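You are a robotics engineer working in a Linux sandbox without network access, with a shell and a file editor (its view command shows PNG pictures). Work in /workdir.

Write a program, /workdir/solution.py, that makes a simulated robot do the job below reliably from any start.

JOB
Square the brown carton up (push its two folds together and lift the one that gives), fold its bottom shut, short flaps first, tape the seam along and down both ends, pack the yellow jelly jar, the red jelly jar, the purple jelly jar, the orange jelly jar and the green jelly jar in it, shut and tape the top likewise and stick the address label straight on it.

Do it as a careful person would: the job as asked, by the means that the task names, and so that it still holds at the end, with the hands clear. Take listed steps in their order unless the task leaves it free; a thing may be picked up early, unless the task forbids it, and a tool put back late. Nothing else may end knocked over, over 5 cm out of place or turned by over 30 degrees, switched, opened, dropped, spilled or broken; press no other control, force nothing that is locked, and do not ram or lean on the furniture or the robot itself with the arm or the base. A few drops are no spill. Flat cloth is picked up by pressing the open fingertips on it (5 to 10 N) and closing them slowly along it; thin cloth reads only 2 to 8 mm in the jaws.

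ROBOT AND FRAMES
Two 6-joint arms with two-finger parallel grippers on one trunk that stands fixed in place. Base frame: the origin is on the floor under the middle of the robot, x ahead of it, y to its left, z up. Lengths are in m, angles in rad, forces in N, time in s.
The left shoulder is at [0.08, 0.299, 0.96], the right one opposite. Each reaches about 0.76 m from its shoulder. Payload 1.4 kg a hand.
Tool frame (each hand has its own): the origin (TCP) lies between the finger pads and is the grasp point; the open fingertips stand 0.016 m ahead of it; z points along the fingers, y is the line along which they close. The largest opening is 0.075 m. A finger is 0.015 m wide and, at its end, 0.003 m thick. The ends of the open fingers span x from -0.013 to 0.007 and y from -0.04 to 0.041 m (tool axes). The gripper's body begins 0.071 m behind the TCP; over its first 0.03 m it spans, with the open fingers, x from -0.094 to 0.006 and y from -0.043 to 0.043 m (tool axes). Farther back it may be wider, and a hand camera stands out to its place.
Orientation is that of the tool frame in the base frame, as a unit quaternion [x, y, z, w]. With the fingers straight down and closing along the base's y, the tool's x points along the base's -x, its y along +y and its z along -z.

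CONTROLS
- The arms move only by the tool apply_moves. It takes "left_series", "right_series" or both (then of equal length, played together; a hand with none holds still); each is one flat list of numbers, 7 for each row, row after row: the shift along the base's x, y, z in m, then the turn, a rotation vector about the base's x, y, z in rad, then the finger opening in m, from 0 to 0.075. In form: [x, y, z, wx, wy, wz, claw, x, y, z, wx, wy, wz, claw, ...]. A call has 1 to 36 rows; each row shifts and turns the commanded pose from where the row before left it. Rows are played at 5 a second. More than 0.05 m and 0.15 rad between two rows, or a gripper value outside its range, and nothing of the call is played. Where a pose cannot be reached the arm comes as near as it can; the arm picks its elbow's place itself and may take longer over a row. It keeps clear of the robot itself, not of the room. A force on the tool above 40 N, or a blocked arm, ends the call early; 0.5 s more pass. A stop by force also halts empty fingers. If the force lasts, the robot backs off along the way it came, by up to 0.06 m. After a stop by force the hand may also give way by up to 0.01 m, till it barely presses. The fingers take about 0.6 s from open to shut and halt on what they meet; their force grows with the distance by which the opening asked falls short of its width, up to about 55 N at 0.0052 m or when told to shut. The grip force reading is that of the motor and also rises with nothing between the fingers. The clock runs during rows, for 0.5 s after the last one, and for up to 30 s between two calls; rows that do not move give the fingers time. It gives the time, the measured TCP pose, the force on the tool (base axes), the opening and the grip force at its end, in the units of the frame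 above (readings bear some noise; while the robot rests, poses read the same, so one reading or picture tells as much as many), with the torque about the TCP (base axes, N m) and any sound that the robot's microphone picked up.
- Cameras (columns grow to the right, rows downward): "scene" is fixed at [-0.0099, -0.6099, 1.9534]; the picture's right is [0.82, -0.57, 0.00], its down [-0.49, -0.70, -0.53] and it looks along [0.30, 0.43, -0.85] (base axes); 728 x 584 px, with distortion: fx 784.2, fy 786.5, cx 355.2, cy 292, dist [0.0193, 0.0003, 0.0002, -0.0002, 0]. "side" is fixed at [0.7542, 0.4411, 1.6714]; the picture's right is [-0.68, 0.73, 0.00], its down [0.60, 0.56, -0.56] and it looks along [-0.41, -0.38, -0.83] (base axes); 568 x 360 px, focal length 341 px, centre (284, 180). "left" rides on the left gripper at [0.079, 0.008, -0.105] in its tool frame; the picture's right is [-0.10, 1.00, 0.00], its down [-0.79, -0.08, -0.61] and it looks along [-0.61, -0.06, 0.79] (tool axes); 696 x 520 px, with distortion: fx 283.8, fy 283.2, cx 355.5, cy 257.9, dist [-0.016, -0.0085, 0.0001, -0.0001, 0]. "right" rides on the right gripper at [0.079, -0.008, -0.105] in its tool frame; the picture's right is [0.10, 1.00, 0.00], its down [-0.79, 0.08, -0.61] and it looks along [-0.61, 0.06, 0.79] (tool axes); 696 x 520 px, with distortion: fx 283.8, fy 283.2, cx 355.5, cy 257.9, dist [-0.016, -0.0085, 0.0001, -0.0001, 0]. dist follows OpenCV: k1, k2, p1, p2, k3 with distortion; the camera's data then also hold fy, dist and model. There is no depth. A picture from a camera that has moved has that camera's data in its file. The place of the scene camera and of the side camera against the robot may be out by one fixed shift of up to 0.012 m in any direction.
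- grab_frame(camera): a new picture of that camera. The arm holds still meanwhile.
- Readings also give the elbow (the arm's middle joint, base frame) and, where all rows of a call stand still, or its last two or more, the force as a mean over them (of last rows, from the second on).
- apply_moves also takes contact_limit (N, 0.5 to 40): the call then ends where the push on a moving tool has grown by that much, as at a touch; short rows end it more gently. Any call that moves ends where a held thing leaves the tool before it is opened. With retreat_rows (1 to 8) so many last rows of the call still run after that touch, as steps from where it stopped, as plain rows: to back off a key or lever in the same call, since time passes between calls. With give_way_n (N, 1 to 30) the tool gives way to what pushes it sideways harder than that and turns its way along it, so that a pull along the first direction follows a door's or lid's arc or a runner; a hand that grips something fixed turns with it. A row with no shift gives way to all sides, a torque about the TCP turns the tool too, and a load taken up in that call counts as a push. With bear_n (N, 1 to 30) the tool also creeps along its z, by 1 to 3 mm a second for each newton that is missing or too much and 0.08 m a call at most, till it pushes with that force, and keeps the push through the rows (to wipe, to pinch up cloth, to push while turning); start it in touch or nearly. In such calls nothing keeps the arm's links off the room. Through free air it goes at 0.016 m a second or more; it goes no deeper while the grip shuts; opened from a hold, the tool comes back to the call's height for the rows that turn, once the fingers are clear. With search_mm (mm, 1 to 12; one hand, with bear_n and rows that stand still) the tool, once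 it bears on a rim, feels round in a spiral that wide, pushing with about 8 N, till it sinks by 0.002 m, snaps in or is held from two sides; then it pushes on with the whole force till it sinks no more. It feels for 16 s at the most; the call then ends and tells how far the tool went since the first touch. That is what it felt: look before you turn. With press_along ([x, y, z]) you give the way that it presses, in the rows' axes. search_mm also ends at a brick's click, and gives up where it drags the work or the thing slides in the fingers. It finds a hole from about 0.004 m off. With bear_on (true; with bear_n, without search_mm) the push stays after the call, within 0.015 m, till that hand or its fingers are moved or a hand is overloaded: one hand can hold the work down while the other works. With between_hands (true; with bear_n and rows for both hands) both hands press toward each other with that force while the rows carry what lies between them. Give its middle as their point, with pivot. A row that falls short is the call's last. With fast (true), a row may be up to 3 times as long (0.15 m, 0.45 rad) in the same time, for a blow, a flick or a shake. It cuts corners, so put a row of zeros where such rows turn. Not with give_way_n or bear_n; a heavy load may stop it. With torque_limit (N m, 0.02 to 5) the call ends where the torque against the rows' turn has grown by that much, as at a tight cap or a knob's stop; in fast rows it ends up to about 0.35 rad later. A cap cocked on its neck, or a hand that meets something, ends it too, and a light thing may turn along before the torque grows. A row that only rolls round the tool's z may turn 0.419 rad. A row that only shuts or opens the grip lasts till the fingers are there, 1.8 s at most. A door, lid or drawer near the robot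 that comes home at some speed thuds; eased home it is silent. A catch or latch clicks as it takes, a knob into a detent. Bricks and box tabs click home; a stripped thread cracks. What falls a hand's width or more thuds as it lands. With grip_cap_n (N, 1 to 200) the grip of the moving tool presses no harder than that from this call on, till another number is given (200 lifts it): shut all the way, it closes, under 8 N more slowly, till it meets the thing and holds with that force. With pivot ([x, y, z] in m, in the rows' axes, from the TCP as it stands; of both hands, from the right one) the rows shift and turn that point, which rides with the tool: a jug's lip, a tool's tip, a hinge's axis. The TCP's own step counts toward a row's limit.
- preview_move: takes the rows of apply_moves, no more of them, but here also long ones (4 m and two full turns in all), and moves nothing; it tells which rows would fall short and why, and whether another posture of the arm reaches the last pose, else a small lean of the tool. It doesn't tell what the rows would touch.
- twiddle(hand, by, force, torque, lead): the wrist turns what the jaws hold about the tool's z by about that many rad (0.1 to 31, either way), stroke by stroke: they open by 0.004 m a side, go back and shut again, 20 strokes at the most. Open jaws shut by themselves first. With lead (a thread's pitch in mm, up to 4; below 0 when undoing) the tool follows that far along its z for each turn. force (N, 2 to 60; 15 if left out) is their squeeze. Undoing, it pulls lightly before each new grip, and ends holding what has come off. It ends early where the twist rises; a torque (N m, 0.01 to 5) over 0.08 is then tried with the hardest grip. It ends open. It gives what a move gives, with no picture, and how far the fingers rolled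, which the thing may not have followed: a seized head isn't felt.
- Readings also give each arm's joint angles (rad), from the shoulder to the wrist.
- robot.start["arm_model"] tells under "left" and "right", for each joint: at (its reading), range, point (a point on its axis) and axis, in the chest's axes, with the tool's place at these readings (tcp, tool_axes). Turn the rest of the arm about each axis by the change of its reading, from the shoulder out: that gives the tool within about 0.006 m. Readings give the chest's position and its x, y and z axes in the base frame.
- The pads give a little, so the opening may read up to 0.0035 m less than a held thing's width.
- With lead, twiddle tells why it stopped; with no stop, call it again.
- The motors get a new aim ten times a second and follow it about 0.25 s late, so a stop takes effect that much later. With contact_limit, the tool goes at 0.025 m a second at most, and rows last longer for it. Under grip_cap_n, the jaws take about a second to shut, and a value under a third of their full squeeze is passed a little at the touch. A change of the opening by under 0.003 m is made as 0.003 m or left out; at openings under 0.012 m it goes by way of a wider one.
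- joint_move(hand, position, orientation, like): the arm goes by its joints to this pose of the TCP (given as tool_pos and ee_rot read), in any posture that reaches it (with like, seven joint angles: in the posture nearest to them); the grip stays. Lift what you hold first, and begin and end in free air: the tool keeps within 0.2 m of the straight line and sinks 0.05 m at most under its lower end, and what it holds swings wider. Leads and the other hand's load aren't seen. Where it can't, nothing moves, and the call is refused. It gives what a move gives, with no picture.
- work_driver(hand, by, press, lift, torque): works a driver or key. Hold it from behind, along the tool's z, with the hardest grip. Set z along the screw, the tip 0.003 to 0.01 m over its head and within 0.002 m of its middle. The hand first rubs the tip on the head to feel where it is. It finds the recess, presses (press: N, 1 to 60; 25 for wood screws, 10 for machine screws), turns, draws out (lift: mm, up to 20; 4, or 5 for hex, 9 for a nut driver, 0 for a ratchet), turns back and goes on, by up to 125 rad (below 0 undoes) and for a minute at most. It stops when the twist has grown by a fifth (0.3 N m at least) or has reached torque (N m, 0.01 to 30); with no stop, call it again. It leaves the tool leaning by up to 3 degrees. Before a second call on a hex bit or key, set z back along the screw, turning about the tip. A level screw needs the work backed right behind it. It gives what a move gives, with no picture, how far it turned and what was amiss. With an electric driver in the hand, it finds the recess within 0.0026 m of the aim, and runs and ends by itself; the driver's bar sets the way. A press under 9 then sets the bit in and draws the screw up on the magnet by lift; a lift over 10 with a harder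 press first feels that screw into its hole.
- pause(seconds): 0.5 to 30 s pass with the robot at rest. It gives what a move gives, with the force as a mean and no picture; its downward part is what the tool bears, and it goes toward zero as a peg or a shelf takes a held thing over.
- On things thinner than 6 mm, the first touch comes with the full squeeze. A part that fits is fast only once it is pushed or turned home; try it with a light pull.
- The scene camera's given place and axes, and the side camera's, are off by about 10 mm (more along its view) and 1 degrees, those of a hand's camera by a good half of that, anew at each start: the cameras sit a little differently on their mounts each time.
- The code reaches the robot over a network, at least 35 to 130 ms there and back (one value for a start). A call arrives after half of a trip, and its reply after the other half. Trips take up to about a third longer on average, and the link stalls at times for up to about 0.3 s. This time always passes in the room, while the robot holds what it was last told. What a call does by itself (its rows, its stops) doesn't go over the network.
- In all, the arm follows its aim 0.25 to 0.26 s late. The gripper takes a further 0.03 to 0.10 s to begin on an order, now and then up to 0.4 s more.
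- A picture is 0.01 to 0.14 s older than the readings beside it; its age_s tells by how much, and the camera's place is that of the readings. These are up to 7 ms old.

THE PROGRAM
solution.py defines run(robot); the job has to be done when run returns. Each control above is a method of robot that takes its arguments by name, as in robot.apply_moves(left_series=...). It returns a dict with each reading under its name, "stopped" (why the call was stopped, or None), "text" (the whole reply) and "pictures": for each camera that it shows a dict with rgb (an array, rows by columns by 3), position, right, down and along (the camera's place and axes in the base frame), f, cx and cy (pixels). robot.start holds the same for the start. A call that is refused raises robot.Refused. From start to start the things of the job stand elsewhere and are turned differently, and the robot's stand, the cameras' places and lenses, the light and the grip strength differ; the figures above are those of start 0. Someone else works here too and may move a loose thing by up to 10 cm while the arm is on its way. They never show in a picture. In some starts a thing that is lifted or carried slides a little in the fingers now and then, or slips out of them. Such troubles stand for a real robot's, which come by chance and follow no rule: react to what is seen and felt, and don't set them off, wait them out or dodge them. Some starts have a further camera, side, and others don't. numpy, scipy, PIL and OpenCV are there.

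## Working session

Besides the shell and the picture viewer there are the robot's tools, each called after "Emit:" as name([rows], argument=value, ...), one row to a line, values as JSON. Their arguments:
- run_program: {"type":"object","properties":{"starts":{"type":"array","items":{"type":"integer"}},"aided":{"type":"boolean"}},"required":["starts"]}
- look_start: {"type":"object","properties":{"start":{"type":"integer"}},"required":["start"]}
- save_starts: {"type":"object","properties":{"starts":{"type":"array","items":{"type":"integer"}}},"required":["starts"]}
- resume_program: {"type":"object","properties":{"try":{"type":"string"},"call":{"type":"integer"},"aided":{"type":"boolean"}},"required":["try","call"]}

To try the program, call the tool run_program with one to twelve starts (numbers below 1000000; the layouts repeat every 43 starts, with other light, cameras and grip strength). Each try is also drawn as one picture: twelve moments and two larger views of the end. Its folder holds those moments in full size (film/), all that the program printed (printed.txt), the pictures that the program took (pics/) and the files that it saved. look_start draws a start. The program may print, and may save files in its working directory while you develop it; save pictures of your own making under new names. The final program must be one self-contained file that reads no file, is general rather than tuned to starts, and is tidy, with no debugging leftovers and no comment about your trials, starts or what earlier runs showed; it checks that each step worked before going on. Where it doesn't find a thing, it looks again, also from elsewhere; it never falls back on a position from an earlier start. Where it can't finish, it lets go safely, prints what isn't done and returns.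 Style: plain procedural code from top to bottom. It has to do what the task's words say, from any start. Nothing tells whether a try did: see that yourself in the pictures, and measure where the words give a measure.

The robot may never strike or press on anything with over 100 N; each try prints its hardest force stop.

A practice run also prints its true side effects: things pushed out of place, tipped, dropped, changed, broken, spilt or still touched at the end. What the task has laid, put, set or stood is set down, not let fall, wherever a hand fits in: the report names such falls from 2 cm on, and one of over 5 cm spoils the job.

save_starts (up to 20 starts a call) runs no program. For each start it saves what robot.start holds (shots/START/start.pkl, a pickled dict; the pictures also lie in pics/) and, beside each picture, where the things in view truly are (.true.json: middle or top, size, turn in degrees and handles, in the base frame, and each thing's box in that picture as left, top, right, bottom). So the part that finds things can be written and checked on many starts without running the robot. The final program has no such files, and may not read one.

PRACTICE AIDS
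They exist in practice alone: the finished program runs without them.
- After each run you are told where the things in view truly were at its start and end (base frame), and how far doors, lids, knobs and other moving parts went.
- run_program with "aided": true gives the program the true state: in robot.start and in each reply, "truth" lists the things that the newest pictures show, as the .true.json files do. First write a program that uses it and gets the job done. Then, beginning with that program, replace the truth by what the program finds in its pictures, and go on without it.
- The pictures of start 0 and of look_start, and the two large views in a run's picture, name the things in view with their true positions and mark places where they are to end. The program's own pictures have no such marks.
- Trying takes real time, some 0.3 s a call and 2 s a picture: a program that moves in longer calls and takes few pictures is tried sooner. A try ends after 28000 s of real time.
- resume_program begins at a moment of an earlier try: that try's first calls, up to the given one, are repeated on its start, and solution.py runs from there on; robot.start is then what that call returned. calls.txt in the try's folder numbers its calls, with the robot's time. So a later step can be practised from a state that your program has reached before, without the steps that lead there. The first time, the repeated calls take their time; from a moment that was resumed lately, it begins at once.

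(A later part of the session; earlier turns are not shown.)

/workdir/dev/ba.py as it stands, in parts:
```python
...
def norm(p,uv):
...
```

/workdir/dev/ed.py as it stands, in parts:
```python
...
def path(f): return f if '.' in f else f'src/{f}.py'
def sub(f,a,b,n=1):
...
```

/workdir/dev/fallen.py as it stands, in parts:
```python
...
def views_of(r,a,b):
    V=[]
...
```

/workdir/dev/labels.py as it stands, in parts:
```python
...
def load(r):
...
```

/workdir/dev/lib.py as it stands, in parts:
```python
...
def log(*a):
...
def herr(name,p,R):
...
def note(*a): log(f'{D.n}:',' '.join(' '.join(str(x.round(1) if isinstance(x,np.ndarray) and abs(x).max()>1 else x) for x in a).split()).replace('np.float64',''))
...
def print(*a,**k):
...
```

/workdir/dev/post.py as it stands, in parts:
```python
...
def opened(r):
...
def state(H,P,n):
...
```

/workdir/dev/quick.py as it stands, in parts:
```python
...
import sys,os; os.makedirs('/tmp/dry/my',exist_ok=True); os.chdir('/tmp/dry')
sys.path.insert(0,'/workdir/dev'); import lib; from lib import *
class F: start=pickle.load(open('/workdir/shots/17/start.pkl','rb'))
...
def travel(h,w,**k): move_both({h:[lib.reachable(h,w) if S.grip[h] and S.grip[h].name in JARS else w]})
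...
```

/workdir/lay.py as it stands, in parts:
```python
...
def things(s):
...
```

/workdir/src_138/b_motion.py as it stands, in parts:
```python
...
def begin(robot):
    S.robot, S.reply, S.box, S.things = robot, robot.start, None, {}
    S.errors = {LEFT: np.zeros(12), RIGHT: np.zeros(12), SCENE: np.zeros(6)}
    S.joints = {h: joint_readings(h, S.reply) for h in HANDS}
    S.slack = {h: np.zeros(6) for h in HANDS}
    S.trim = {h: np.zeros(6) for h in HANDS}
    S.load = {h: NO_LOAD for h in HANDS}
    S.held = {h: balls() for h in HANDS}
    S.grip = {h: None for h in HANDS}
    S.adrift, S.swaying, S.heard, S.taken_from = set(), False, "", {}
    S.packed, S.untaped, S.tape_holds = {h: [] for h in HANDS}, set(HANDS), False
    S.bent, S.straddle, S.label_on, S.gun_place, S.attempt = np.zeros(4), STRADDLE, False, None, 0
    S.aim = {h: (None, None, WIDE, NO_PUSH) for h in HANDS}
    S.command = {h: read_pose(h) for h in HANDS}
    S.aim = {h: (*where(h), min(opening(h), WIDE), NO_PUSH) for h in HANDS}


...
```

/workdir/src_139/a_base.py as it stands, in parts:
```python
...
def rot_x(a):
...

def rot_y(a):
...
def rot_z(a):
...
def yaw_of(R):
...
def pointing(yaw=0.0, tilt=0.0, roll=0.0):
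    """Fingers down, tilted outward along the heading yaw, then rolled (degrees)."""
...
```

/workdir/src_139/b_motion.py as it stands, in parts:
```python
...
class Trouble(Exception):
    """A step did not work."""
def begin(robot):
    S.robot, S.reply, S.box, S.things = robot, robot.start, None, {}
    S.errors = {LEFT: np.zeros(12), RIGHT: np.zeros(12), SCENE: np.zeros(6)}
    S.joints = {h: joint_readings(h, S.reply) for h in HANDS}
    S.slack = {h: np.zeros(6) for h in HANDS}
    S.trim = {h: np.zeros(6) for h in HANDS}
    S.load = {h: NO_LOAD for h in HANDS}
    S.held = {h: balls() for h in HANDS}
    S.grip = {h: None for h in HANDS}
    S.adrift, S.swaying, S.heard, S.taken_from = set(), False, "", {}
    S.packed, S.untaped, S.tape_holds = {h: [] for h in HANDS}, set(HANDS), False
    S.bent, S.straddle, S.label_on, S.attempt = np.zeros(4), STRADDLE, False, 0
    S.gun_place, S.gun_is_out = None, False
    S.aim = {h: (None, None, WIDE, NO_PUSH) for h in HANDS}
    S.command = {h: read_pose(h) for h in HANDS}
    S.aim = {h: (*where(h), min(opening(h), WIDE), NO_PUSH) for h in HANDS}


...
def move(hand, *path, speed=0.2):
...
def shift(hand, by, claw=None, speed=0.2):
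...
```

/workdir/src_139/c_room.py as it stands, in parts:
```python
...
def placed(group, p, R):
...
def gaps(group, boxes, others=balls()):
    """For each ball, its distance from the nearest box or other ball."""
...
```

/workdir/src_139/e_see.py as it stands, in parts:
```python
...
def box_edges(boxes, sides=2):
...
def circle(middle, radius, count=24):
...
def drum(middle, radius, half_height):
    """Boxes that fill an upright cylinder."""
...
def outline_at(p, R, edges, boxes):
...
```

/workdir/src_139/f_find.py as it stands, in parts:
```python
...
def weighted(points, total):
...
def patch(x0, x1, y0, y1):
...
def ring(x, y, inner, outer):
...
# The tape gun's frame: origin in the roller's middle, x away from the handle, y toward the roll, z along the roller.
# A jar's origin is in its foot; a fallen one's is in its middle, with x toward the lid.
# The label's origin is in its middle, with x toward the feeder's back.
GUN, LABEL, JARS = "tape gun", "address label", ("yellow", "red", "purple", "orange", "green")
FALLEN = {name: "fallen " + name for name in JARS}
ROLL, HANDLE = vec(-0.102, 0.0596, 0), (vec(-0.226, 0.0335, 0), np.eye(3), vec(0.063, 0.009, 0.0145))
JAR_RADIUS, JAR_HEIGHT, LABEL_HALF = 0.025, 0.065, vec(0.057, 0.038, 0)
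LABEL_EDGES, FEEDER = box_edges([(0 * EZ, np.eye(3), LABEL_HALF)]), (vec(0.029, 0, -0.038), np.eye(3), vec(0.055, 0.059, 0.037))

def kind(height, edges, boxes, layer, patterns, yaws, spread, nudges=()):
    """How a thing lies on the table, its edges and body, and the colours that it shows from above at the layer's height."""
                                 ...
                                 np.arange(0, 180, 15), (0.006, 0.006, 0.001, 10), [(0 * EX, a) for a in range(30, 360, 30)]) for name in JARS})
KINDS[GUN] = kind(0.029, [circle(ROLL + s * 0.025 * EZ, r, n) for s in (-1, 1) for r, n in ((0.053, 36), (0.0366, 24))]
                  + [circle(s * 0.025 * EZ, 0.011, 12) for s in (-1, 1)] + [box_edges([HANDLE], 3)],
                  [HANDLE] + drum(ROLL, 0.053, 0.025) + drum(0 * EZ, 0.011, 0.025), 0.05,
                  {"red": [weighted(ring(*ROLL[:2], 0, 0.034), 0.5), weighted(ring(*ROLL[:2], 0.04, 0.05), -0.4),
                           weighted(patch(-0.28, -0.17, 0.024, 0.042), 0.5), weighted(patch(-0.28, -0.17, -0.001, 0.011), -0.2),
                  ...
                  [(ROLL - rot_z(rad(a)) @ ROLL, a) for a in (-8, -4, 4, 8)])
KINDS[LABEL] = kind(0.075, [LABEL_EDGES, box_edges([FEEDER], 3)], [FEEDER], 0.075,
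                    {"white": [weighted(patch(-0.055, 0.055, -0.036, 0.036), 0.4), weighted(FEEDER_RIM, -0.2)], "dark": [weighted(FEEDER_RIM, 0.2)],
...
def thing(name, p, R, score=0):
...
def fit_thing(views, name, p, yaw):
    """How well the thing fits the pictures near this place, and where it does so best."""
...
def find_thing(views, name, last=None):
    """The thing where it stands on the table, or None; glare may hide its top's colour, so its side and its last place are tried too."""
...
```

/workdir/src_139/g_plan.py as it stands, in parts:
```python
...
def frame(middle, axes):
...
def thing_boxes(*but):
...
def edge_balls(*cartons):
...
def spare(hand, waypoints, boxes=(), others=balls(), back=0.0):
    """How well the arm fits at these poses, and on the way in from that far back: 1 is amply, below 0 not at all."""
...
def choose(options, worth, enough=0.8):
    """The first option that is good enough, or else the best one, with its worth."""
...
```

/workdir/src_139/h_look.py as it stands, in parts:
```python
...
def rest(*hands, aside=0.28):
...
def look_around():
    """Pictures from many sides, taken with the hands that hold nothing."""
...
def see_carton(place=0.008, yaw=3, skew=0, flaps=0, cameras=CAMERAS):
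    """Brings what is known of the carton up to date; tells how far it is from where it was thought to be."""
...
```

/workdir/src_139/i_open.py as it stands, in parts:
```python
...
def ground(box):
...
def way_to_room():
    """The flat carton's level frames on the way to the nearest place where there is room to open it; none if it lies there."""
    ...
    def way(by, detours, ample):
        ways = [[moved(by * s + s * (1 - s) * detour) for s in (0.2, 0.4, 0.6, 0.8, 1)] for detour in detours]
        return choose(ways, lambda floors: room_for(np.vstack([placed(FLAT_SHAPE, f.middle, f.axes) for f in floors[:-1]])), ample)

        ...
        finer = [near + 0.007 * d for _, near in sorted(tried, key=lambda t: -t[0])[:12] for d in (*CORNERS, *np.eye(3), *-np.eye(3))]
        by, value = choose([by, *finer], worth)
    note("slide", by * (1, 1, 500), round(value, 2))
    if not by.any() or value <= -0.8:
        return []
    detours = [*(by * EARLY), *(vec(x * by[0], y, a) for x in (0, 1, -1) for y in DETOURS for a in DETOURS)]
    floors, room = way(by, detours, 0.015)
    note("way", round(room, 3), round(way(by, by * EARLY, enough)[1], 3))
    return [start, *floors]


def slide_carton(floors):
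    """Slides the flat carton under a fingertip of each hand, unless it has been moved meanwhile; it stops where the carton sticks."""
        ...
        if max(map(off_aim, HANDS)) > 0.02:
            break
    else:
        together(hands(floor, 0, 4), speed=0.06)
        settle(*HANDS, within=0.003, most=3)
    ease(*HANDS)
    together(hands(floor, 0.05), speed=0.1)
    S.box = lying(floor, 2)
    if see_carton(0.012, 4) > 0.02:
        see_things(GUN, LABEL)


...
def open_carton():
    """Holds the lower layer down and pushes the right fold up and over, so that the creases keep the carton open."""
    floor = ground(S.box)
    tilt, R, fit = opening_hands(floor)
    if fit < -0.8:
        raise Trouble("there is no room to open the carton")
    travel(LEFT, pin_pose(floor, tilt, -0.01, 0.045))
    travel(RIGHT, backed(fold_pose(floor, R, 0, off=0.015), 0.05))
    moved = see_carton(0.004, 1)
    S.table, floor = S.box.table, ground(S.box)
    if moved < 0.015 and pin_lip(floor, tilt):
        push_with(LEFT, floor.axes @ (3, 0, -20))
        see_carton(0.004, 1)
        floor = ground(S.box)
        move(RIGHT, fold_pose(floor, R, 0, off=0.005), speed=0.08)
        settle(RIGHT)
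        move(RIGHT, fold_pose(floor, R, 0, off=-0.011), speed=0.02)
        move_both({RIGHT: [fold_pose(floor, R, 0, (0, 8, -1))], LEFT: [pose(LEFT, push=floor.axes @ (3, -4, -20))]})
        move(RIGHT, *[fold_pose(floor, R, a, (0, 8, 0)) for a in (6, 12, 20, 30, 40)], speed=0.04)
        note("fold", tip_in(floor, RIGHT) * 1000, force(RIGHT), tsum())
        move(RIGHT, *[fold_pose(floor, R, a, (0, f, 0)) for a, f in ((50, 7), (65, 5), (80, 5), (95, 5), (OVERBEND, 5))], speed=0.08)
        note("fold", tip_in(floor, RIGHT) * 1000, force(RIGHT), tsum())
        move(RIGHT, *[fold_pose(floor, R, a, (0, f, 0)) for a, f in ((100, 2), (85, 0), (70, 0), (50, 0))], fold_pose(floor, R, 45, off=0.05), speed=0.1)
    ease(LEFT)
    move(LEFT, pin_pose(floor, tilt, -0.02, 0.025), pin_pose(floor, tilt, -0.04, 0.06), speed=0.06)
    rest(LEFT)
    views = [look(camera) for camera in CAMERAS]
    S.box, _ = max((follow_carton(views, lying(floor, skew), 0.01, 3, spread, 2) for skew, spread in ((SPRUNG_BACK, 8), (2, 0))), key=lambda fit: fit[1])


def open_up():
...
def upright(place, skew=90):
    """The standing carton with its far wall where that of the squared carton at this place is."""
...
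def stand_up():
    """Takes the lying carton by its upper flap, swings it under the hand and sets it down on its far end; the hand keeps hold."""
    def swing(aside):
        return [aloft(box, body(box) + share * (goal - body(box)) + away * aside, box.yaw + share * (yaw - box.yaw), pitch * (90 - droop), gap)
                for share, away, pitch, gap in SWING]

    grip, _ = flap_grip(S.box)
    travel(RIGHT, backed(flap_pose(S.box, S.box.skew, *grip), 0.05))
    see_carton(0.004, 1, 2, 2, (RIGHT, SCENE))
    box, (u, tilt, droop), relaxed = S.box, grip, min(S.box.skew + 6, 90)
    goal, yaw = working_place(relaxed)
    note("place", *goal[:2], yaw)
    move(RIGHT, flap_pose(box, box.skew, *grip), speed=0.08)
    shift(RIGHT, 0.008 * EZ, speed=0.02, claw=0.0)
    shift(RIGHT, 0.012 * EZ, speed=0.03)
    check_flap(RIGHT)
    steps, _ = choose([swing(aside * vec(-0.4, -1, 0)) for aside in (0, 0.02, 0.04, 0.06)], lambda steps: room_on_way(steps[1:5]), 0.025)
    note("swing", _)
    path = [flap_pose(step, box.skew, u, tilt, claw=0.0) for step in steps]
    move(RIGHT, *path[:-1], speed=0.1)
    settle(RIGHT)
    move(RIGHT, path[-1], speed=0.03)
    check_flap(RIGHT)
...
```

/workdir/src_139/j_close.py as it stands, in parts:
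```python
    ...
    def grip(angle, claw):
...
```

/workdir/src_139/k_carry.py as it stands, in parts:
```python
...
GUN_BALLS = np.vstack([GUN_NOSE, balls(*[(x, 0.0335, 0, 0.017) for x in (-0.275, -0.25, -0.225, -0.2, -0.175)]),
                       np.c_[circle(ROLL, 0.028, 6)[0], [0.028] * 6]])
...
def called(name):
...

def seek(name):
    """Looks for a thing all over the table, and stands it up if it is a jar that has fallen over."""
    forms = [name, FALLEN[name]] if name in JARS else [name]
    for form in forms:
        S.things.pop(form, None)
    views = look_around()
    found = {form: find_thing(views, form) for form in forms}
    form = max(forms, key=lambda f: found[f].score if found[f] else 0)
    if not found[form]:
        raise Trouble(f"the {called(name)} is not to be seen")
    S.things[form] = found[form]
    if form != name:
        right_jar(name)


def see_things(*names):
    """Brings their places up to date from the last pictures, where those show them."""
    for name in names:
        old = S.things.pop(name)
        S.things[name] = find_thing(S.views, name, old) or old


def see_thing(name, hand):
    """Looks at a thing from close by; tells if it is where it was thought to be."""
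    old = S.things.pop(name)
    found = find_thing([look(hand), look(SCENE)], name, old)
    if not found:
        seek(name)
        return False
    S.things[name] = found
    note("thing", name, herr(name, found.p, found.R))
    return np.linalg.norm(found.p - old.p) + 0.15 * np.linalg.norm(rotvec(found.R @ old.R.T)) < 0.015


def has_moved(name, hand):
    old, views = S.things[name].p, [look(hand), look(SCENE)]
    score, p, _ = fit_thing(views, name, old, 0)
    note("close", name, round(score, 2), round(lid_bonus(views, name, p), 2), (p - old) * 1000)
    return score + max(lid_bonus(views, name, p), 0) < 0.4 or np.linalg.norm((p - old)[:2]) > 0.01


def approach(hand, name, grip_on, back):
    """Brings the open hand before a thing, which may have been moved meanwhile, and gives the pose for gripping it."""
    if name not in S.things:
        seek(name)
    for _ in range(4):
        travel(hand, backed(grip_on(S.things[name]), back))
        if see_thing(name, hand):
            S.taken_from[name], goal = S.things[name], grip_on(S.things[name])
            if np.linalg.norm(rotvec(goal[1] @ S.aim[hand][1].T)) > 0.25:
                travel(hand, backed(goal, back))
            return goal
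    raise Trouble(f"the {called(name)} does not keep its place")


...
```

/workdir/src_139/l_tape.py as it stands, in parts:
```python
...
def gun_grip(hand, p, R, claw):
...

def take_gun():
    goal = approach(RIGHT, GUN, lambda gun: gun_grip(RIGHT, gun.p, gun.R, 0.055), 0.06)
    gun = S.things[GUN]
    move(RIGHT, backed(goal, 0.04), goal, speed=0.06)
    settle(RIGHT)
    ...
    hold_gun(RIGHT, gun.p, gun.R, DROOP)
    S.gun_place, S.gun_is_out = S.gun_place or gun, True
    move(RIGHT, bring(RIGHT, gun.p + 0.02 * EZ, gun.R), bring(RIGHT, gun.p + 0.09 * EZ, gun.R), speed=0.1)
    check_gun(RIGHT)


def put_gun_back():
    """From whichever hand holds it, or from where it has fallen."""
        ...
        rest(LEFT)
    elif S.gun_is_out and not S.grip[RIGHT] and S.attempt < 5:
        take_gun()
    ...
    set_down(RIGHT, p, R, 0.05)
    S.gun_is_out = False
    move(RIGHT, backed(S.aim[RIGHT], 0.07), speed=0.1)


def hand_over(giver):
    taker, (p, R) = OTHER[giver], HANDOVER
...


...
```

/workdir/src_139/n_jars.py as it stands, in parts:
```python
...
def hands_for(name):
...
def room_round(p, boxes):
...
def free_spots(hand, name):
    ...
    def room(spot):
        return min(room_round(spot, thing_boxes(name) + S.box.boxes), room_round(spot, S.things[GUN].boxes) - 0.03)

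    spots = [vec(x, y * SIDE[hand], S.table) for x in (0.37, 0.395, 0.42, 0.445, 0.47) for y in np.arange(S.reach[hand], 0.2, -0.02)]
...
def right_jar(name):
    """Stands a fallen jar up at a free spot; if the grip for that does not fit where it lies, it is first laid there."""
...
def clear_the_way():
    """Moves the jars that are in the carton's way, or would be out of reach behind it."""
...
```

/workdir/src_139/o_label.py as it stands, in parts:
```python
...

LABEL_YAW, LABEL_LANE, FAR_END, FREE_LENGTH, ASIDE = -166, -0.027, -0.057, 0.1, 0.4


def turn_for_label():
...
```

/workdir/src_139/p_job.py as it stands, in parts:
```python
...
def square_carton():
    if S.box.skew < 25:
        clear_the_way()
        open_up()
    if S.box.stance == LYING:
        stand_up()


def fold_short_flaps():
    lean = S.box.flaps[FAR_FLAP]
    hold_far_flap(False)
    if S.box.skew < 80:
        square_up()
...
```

```bash
cd /workdir && cat dev/ed.py && cat > /tmp/e1.py <<'P'
import sys; sys.path.insert(0,'/workdir/dev')
from ed import *
# finer slide check
sub('i_open','''for s in (0.2, 0.4, 0.6, 0.8, 1)] for detour in detours]''','''for s in np.linspace(0.1, 1, 10)] for detour in detours]''')
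sub('i_open','''    return [start, *floors]''','''    return [start, *floors[1::2]]''')
sub('i_open','''    if see_carton(0.012, 4) > 0.02:
        see_things(GUN, LABEL)
''','''    see_carton(0.012, 4)
''')
sub('i_open','''    for _ in range(4):
        for _ in range(3):
            floors = way_to_room()
            if not floors:
                break
            slide_carton(floors)
''','''    for _ in range(4):
        for _ in range(3):
            floors = way_to_room()
            if not floors:
                break
            slide_carton(floors)
            check_things()
''')
sub('i_open','''    moved = see_carton(0.004, 1)
    S.table, floor = S.box.table, ground(S.box)
''','''    moved = see_carton(0.004, 1)
    check_things()
    S.table, floor = S.box.table, ground(S.box)
''')
sub('i_open','''    see_carton(0.004, 1, 2, 2, (RIGHT, SCENE))
''','''    see_carton(0.004, 1, 2, 2)
    check_things()
''')
# gun on edge
sub('f_find','''KINDS[GUN] = kind(0.029, [circle(ROLL + s * 0.025 * EZ, r, n) for s in (-1, 1) for r, n in ((0.053, 36), (0.0366, 24))]
                  + [circle(s * 0.025 * EZ, 0.011, 12) for s in (-1, 1)] + [box_edges([HANDLE], 3)],
                  [HANDLE] + drum(ROLL, 0.053, 0.025) + drum(0 * EZ, 0.011, 0.025), 0.05,
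''','''GUN_EDGES = [box_edges([HANDLE], 3)] + [circle(middle + s * 0.025 * EZ, r, n) for s in (-1, 1)
                                        for middle, r, n in ((ROLL, 0.053, 36), (ROLL, 0.0366, 24), (0 * EZ, 0.011, 12))]
GUN_BODY = [HANDLE] + drum(ROLL, 0.053, 0.025) + drum(0 * EZ, 0.011, 0.025)
KINDS[GUN] = kind(0.029, GUN_EDGES, GUN_BODY, 0.05,
''')
sub('f_find','''KINDS[LABEL] = kind(''','''KINDS.update({form: kind(0.055, [edgewise[:2]], edgewise[2], 0.05,
                         {"orange": [weighted(patch(-0.05, 0.05, -0.022, 0.022), 0.6), weighted(ring(0, 0, 0.07, 0.08), -0.4)],
                          "red": [weighted(patch(-0.17, -0.07, -0.012, 0.012), 0.6)]}, np.arange(0, 360, 5), (0.01, 0.01, 0.004, 5),
                         [(0 * EX, a) for a in (-12, -6, 6, 12)] + [(0.008 * d, 0) for d in (EX, -EX, EY, -EY)])
              for form, R in ON_EDGE.items() for edgewise in [outline_at(-R @ ROLL, R, GUN_EDGES, GUN_BODY)]})
KINDS[LABEL] = kind(''')
sub('f_find','''FALLEN = {name: "fallen " + name for name in JARS}
''','''FALLEN = {name: "fallen " + name for name in JARS}
ON_EDGE = {form: rot_y(-rad(pitch)) @ rot_x(rad(roll))
           for form, roll, pitch in (("gun on its roll", -90, 22), ("gun over the table's edge", -90, 34), ("gun on its roller", 90, 7))}
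''')
sub('f_find','''# A jar's origin''','''# A gun that stands on edge has its origin in the roll's middle, with x level.
# A jar's origin''')
s=open('/workdir/src/k_carry.py').read()
a=s.index('def seek(name):'); b=s.index('def see_thing(name, hand):')
s=s[:a]+'''def seek(name):
    """Looks for a thing all over the table, and rights it if it has fallen over."""
    forms = [name, *([FALLEN[name]] if name in JARS else ON_EDGE if name == GUN else [])]
    for _ in range(3):
        for form in forms:
            S.things.pop(form, None)
        views = look_around()
        found = {form: find_thing(views, form) for form in forms}
        form = max(forms, key=lambda f: found[f].score if found[f] else 0)
        if not found[form]:
            break
        S.things[form] = found[form]
        if form in ON_EDGE:
            lay_gun_flat(form)
        elif form != name:
            right_jar(name)
        if name in S.things:
            return
    raise Trouble(f"the {called(name)} is not to be seen")


def moved_things():
    """Brings the places of the things up to date from the last pictures, where those clearly show one elsewhere; names these."""
    moved = []
    for name, old in [(name, S.things[name]) for name in (GUN, *JARS, LABEL) if name in S.things]:
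        score, p, _ = fit_thing(S.views, name, old.p, yaw_of(old.R))
        if score < 0.5 or np.linalg.norm(p - old.p) > 0.015:
            found = find_thing(S.views, name, old)
            if found and found.score > max(0.65, score) and 0.015 < np.linalg.norm(found.boxes[0][0] - old.boxes[0][0]) < 0.16:
                S.things[name] = found
                moved.append(called(name))
    return moved


def check_things():
    moved = moved_things()
    if moved:
        raise Trouble(f"the {moved[0]} has been moved")


'''+s[b:]
open('/workdir/src/k_carry.py','w').write(s)
sub('l_tape','''def take_gun():
    goal = approach(RIGHT, GUN, lambda gun: gun_grip(RIGHT, gun.p, gun.R, 0.055), 0.06)
    gun = S.things[GUN]
''','''def lay_gun_flat(form):
    """A fingertip pushes the roll of a gun that stands on edge over, so that its hub comes on top."""
    def push(R):
        return [on(frame(gun.p, gun.R), hub * out + up * EZ, R) for out, up in ((0.05, 0.07), (0.04, 0.034), (-0.04, 0.042))]

    gun, hub = S.things[form], ON_EDGE[form][:, 2]
    options = [(hand, pointing(-90 * hub[1] + a, tilt, roll)) for hand in hands_for(form) for tilt in (30, 15, 45, 0)
               for a in (0, 40, -40, 70, -70) for roll in (0, 90, -90, 180)]
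    (hand, R), fit = choose(options, lambda option: min(spare(option[0], push(option[1])[:2], gun.boxes),
                                                        spare(option[0], push(option[1]), thing_boxes(form) + S.box.boxes)), 0.5)
    note("flat", form, hand, fit, gun.p, yaw_of(gun.R))
    if fit < TIGHT:
        raise Trouble("the tape gun stands on edge where it cannot be laid flat")
    travel(hand, push(R)[0])
    move(hand, *push(R)[1:], speed=0.04)
    shift(hand, 0.08 * EZ)
    del S.things[form]
    rest(hand)


def room_by_gun(gun):
    """The least gap between the gun and the places where the carton is worked on."""
    places = [upright(WORKING_PLACES[0]), upright(WORKING_PLACES[0], 50), upright(LABEL_PLACE)]
    return gaps(edge_balls(*places), gun.boxes).min()


def place_for_gun(gun):
    """Where it lies, or as near to that as leaves the carton its room."""
    def room(spot):
        return min(room_by_gun(spot), gaps(placed(GUN_BALLS, spot.p, spot.R), thing_boxes(GUN)).min() + 0.01)

    changes = sorted(((right, a) for right in np.arange(0, 0.101, 0.02) for a in (0, 10, 20)), key=lambda c: c[0] + 0.0015 * c[1])
    spots = [thing(GUN, gun.p + gun.R @ (ROLL - rot_z(rad(a)) @ ROLL) - right * EY, gun.R @ rot_z(rad(a))) for right, a in changes]
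    return gun if room_by_gun(gun) > 0.01 else choose(spots, room, 0.02)[0]


def take_gun():
    goal = approach(RIGHT, GUN, lambda gun: gun_grip(RIGHT, gun.p, gun.R, 0.055), 0.06)
    gun = S.things[GUN]
''')
sub('l_tape','''    S.gun_place, S.gun_is_out = S.gun_place or gun, True
''','''    S.gun_place = S.gun_place or place_for_gun(gun)
''')
sub('l_tape','''    elif S.gun_is_out and not S.grip[RIGHT] and S.attempt < 5:''','''    elif S.gun_place and not S.grip[RIGHT] and S.attempt < 5:''')
sub('l_tape','''    S.gun_is_out = False
''','''    S.gun_place = None
''')
sub('l_tape','''def hand_over(giver):''','''def clear_gun_away():
    if GUN not in S.things or room_by_gun(S.things[GUN]) < 0.005 and S.attempt < 5:
        take_gun()
        put_gun_back()
        rest(RIGHT)


def hand_over(giver):''')
sub('b_motion','''    S.bent, S.straddle, S.label_on, S.attempt = np.zeros(4), STRADDLE, False, 0
    S.gun_place, S.gun_is_out = None, False
''','''    S.bent, S.straddle, S.label_on, S.gun_place, S.attempt = np.zeros(4), STRADDLE, False, None, 0
''')
sub('o_label','''LABEL_YAW, LABEL_LANE, FAR_END, FREE_LENGTH, ASIDE = -166, -0.027, -0.057, 0.1, 0.4
''','''LABEL_YAW, LABEL_LANE, FAR_END, FREE_LENGTH, ASIDE = -166, -0.027, -0.057, 0.1, 0.4
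LABEL_PLACE = 0.49, -0.04, -160
''')
sub('p_job','''    if S.box.skew < 25:
        clear_the_way()
        open_up()
    if S.box.stance == LYING:
        stand_up()
''','''    if S.box.stance == LYING:
        clear_the_way()
        clear_gun_away()
    if S.box.skew < 25:
        open_up()
    if S.box.stance == LYING:
        stand_up()
''')
P
python3 /tmp/e1.py; grep -n "see_things\|gun_is_out" src/*.py dev/*.py; cat dev/post.py | head -30; cat dev/quick.py
```

```text
import os; os.chdir('/workdir')
def path(f): return f if '.' in f else f'src/{f}.py'
def sub(f,a,b,n=1):
    f=path(f); s=open(f).read(); assert s.count(a)==n,(f,a,s.count(a)); open(f,'w').write(s.replace(a,b))
def swap(f,first,nxt,new):
    "replace from `first` up to (not including) `nxt` (None: end of file)"
    f=path(f); s=open(f).read(); i=s.index(first); j=s.index(nxt,i+1) if nxt else len(s); open(f,'w').write(s[:i]+new+s[j:])
"post.py RUN(e.g. 105_start17 or - for newest) from to : tips in the carton's frame (mm), miss from aim, forces, truth per call"
import sys; sys.path.insert(0,'/workdir/dev')
from lib import *
def stream(f):
    f=open(f,'rb')
    try:
        while 1: yield pickle.load(f)
    except EOFError: pass
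def opened(r):
    r=sorted(glob.glob("/workdir/runs/"+("*" if r=="-" else r if "start" in r else r+"*")))[-1]
    return r,dict(stream(r+'/hist.pkl')),{x[0]:x[2:] for x in stream(r+'/replies.pkl')}
def state(H,P,n):
    vars(S).update(pickle.loads(H[n])); S.reply=P[max(k for k in P if k<=n)][0]
if __name__=='__main__':
    r,H,P=opened(sys.argv[1]); last={}
    for n in range(int(sys.argv[2]),int(sys.argv[3])+1):
        if n not in P or n not in H: continue
        state(H,P,n); o=f"{n} {P[n][1] if len(P[n])>1 else ''} "; b=ground(S.box) if S.box.stance == LYING and not os.environ.get('B') else S.box
        for h in HANDS:
            p,R=where(h); t=tip_in(b,h); a=(S.aim[h][0]+S.aim[h][1]@TIP-b.middle)@b.axes
            if h not in last or np.linalg.norm(p-last[h])>0.0007: o+=f"{h[0].upper()}{(t*1e3).round().astype(int)} e{((t-a)*1e3).round().astype(int)} r{np.degrees(np.linalg.norm(rotvec(R@S.aim[h][1].T))):.0f} F{(force(h)@b.axes).round().astype(int)} o{opening(h)*1e3:.0f} "
            last[h]=p
        print(' '.join((o+'| '+terr(S.box)+' '+tsum()+(' STOP' if S.reply['stopped'] else '')+' '+str(S.reply.get('heard',''))).split()).replace('[ ','['))
"teleporting stand-in: checks only the waypoints. quick(body) -> {function.hand: [reserve, robot gap, table gap, things gap]}"
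import sys,os; os.makedirs('/tmp/dry/my',exist_ok=True); os.chdir('/tmp/dry')
sys.path.insert(0,'/workdir/dev'); import lib; from lib import *
class F: start=pickle.load(open('/workdir/shots/17/start.pkl','rb'))
W={}
def record(h,w,r):
    f=sys._getframe(2)
    while f.f_code.co_name in('move','move_both','push_with','shift','<listcomp>','together','ease','close','roll','fold','unfold','set_down','let_go_of_flap','pinch_flap','travel'): f=f.f_back
    g=pose_balls(h,w); m=W.setdefault(f.f_code.co_name[:14]+'.'+h[0],[9]*5)
    for j,x in enumerate((r if r<-1e-6 else reserve(h,*w[:2]),gaps(g,ROBOT_BOXES).min(),gaps(g,[slab(S.table)]).min(),gaps(g,thing_boxes(*S.ignore)).min(),gaps(g,[],other_arm(h)).min())): m[j]=min(m[j],x)
def move_both(paths,speed=0,**k):
    S.heard+='rip'
    for h,p in paths.items():
        for w in p:
            if w is not S.aim[h]: w0=w; w=lib.reachable(h,w); record(h,w,-np.linalg.norm(rotvec(w[1]@w0[1].T)))
            S.aim[h]=w
def travel(h,w,**k): move_both({h:[lib.reachable(h,w) if S.grip[h] and S.grip[h].name in JARS else w]})
no=lambda *a,**k:None; PIN_=set()
for k,v in dict(move_both=move_both,travel=travel,where=lambda h:S.aim[h][:2],settle=no,see_carton=lambda *a:0,note=no,holds=lambda *a:True,holds_flap=lambda h:h in PIN_,whiteness=lambda v,p,R:float(p[2]>0.83),tape_missing=lambda h:lib.look_from(h,*END_VIEW[h]) and False,see_gun=no,see_thing=lambda *a:True,has_moved=lambda *a:False,look=no,
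                follow_carton=lambda v,b,*a:(b,0.7+b.skew*1e-3),tsum=no,herr=no,terr=no).items(): setattr(lib,k,v)
_pin=lib.pin_lip; lib.pin_lip=lambda *a:_pin(*a) or True
_where=where; _close,_letgo,_check=lib.close,lib.let_go_of_flap,lib.check_flap
def close(h):
    _close(h)
    if sys._getframe(1).f_code.co_name=='pinch_flap': PIN_.add(h)
lib.close=close; lib.let_go_of_flap=lambda h:(PIN_.discard(h),_letgo(h)); lib.check_flap=lambda h:PIN_.add(h); lib.tip_in=lambda b,h:(S.aim[h][0]+S.aim[h][1]@TIP-b.middle)@b.axes; lib.miss=lambda *a:np.zeros(6); lib.force=lambda h:0*EZ; S.views=[]
def reset(table=0.734):
    lib.where=_where; begin(F); lib.where=lambda h:S.aim[h][:2]; S.table=table; S.reply=dict(S.reply,heard='rip snap'); S.ignore=(); W.clear(); PIN_.clear()
    S.aim={h:(*rest_pose(h),WIDE,NO_PUSH) for h in HANDS}
def report(r=-0.04,R=-0.01,T=-0.002,B=0.0,O=-0.005):
    return ' '.join(f"{f}[{'r%.2f '%m[0]*int(m[0]<r)}{'R%.0f '%(m[1]*1e3)*int(m[1]<R)}{'T%.0f '%(m[2]*1e3)*int(m[2]<T)}{'B%.0f '%(m[3]*1e3)*int(m[3]<B)}{'O%.0f'%(m[4]*1e3)*int(m[4]<O and f[:5]!='hand_')}]".replace(' ]',']') for f,m in W.items() if m[0]<r or m[1]<R or m[2]<T or m[3]<B or m[4]<O and f[:5]!='hand_')
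def run(code): exec(code,vars(lib))
```

```bash
cd /workdir && cat > /tmp/e2.py <<'P'
import sys; sys.path.insert(0,'/workdir/dev')
from ed import *
sub('n_jars','''        return min(room_round(spot, thing_boxes(name) + S.box.boxes), room_round(spot, S.things[GUN].boxes) - 0.03)
''','''        return min(room_round(spot, thing_boxes(name) + S.box.boxes), room_round(spot, thing_boxes(*set(S.things) - {GUN})) - 0.03)
''')
sub('dev/quick.py','''whiteness=lambda v,p,R:float(p[2]>0.83),''','''still_on_feeder=lambda l:False,seen_on_carton=lambda v:True,check_things=no,''')
P
python3 /tmp/e2.py; cat > dev/moved.py <<'P'
"moved.py RUNS.. : moved_things() on the saved carton views of steps 1 and 3"
import sys; sys.path.insert(0,'/workdir/dev')
from fallen import *
import lib,re
lib.note=lambda *a:None
for r in sorted(sum((glob.glob(f'/workdir/runs/{a}*') for a in sys.argv[1:]),[])):
    r,H,P=opened(os.path.basename(r)); st={int(m[2]):int(m[1]) for m in re.finditer(r'^(\d+): STEP (\d+)',open(r+'/log.txt').read(),re.M)}
    if 2 not in st: continue
    ns=[int(os.path.basename(f).split('_')[0]) for f in glob.glob(r+'/my/*_track.pkl')]
    ns=sorted(n for n in ns if st[1]<n<st[2])[:6]+sorted(n for n in ns if st.get(3,1e9)<n<st.get(4,0))[1:3]
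    out=[]; t=time.time()
    for n in ns:
        state(H,P,n); files=pickle.load(open(r+f'/my/{n:03d}_track.pkl','rb'))[0]; S.views=views_of(r,n-len(files)+1,n); old=dict(S.things)
        m=moved_things()
        if m: out.append((n,m,[(k,((S.things[k].p-old[k].p)*1000).round(),round(S.things[k].score,2),herr(k,S.things[k].p,S.things[k].R)) for k in old if S.things[k] is not old[k]]))
    state(H,P,st[1]+1)
    print(os.path.basename(r),'room %.3f'%room_by_gun(S.things[GUN]),'%.1fs each'%((time.time()-t)/len(ns)),out,flush=True)
P
(timeout 500 python3 dev/moved.py 139 > /tmp/m139.txt 2>&1 &) ; timeout 500 python3 dev/moved.py 138 > /tmp/m138.txt 2>&1; sleep 5; cat /tmp/m139.txt /tmp/m138.txt | cut -c1-420
```

```text
139_start246 room 0.051 0.3s each []
139_start305 room 0.073 0.2s each []
139_start320 room 0.199 0.2s each []
139_start350 room 0.082 0.1s each []
139_start352 room 0.183 0.3s each []
139_start353 room 0.121 0.6s each []
139_start367 room 0.088 0.1s each []
139_start373 room 0.318 0.4s each []
139_start376 room 0.104 0.3s each []
139_start377 room 0.180 0.4s each []
139_start378 room 0.026 1.1s each [(61, ['tape gun'], [('tape gun', array([75., 12.,  2.]), np.float64(0.78), '')]), (67, ['tape gun'], [('tape gun', array([76.,  5., -1.]), np.float64(0.89), '')]), (77, ['tape gun'], [('tape gun', array([77.,  5., -1.]), np.float64(0.84), '')]), (95, ['tape gun'], [('tape gun', array([76.,  9.,  1.]), np.float64(0.73), '')])]
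139_start379 room 0.297 0.5s each []
138_start193 room 0.278 0.2s each []
138_start246 room 0.051 1.5s each [(46, ['address label'], [('address label', array([-13.,  -5.,   1.]), np.float64(0.83), '[-4 -1 -1]')]), (59, ['address label'], [('address label', array([-14.,  -5.,   2.]), np.float64(0.88), '[-4  0  0]')]), (65, ['address label'], [('address label', array([-13.,   0.,  -2.]), np.float64(0.83), '[-3  5 -4]')]), (79, ['address label'], [('address label', array([-13.,  -0.,  -2.]), 
138_start252 room 0.121 0.3s each []
138_start301 room 0.070 0.2s each []
138_start303 room 0.141 0.1s each []
138_start304 room 0.172 0.2s each []
138_start305 room 0.072 0.2s each []
138_start306 room 0.065 0.7s each [(64, ['tape gun'], [('tape gun', array([ 2., -6.,  3.]), np.float64(0.75), '')]), (70, ['tape gun'], [('tape gun', array([  6., -10.,  -3.]), np.float64(0.94), '')]), (80, ['tape gun'], [('tape gun', array([  4., -10.,  -1.]), np.float64(0.86), '')]), (94, ['tape gun'], [('tape gun', array([  4., -11.,  -0.]), np.float64(0.89), 'h[0  1 -1]r[-1 -2 -1]')]), (99, ['tape gun'], [('tape 
138_start311 room 0.094 0.2s each []
138_start314 room 0.221 0.3s each []
138_start319 room 0.146 0.1s each []
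138_start320 room 0.198 1.3s each []
```

```bash
cd /workdir; ls; ls runs | tail -20; du -sh runs; df -h . | tail -1; wc -l src/*
```

```text
build.py
cache
dev
last.sh
lay.py
logs.sh
pics
runs
shots
solution.py
src
src_133
src_134
src_135
src_137
src_138
src_139
start0
two.sh
v
z.sh
138_start303
138_start304
138_start305
138_start306
138_start311
138_start314
138_start319
138_start320
139_start246
139_start305
139_start320
139_start350
139_start352
139_start353
139_start367
139_start373
139_start376
139_start377
139_start378
139_start379
4.6G	runs
/dev/vda        252G  6.9G   75G   9% /
   246 src/a_base.py
   314 src/b_motion.py
   110 src/c_room.py
    37 src/d_carton.py
   174 src/e_see.py
   238 src/f_find.py
    65 src/g_plan.py
    84 src/h_look.py
   236 src/i_open.py
   295 src/j_close.py
   127 src/k_carry.py
   323 src/l_tape.py
    45 src/m_turn.py
   219 src/n_jars.py
   114 src/o_label.py
   179 src/p_job.py
  2806 total
```

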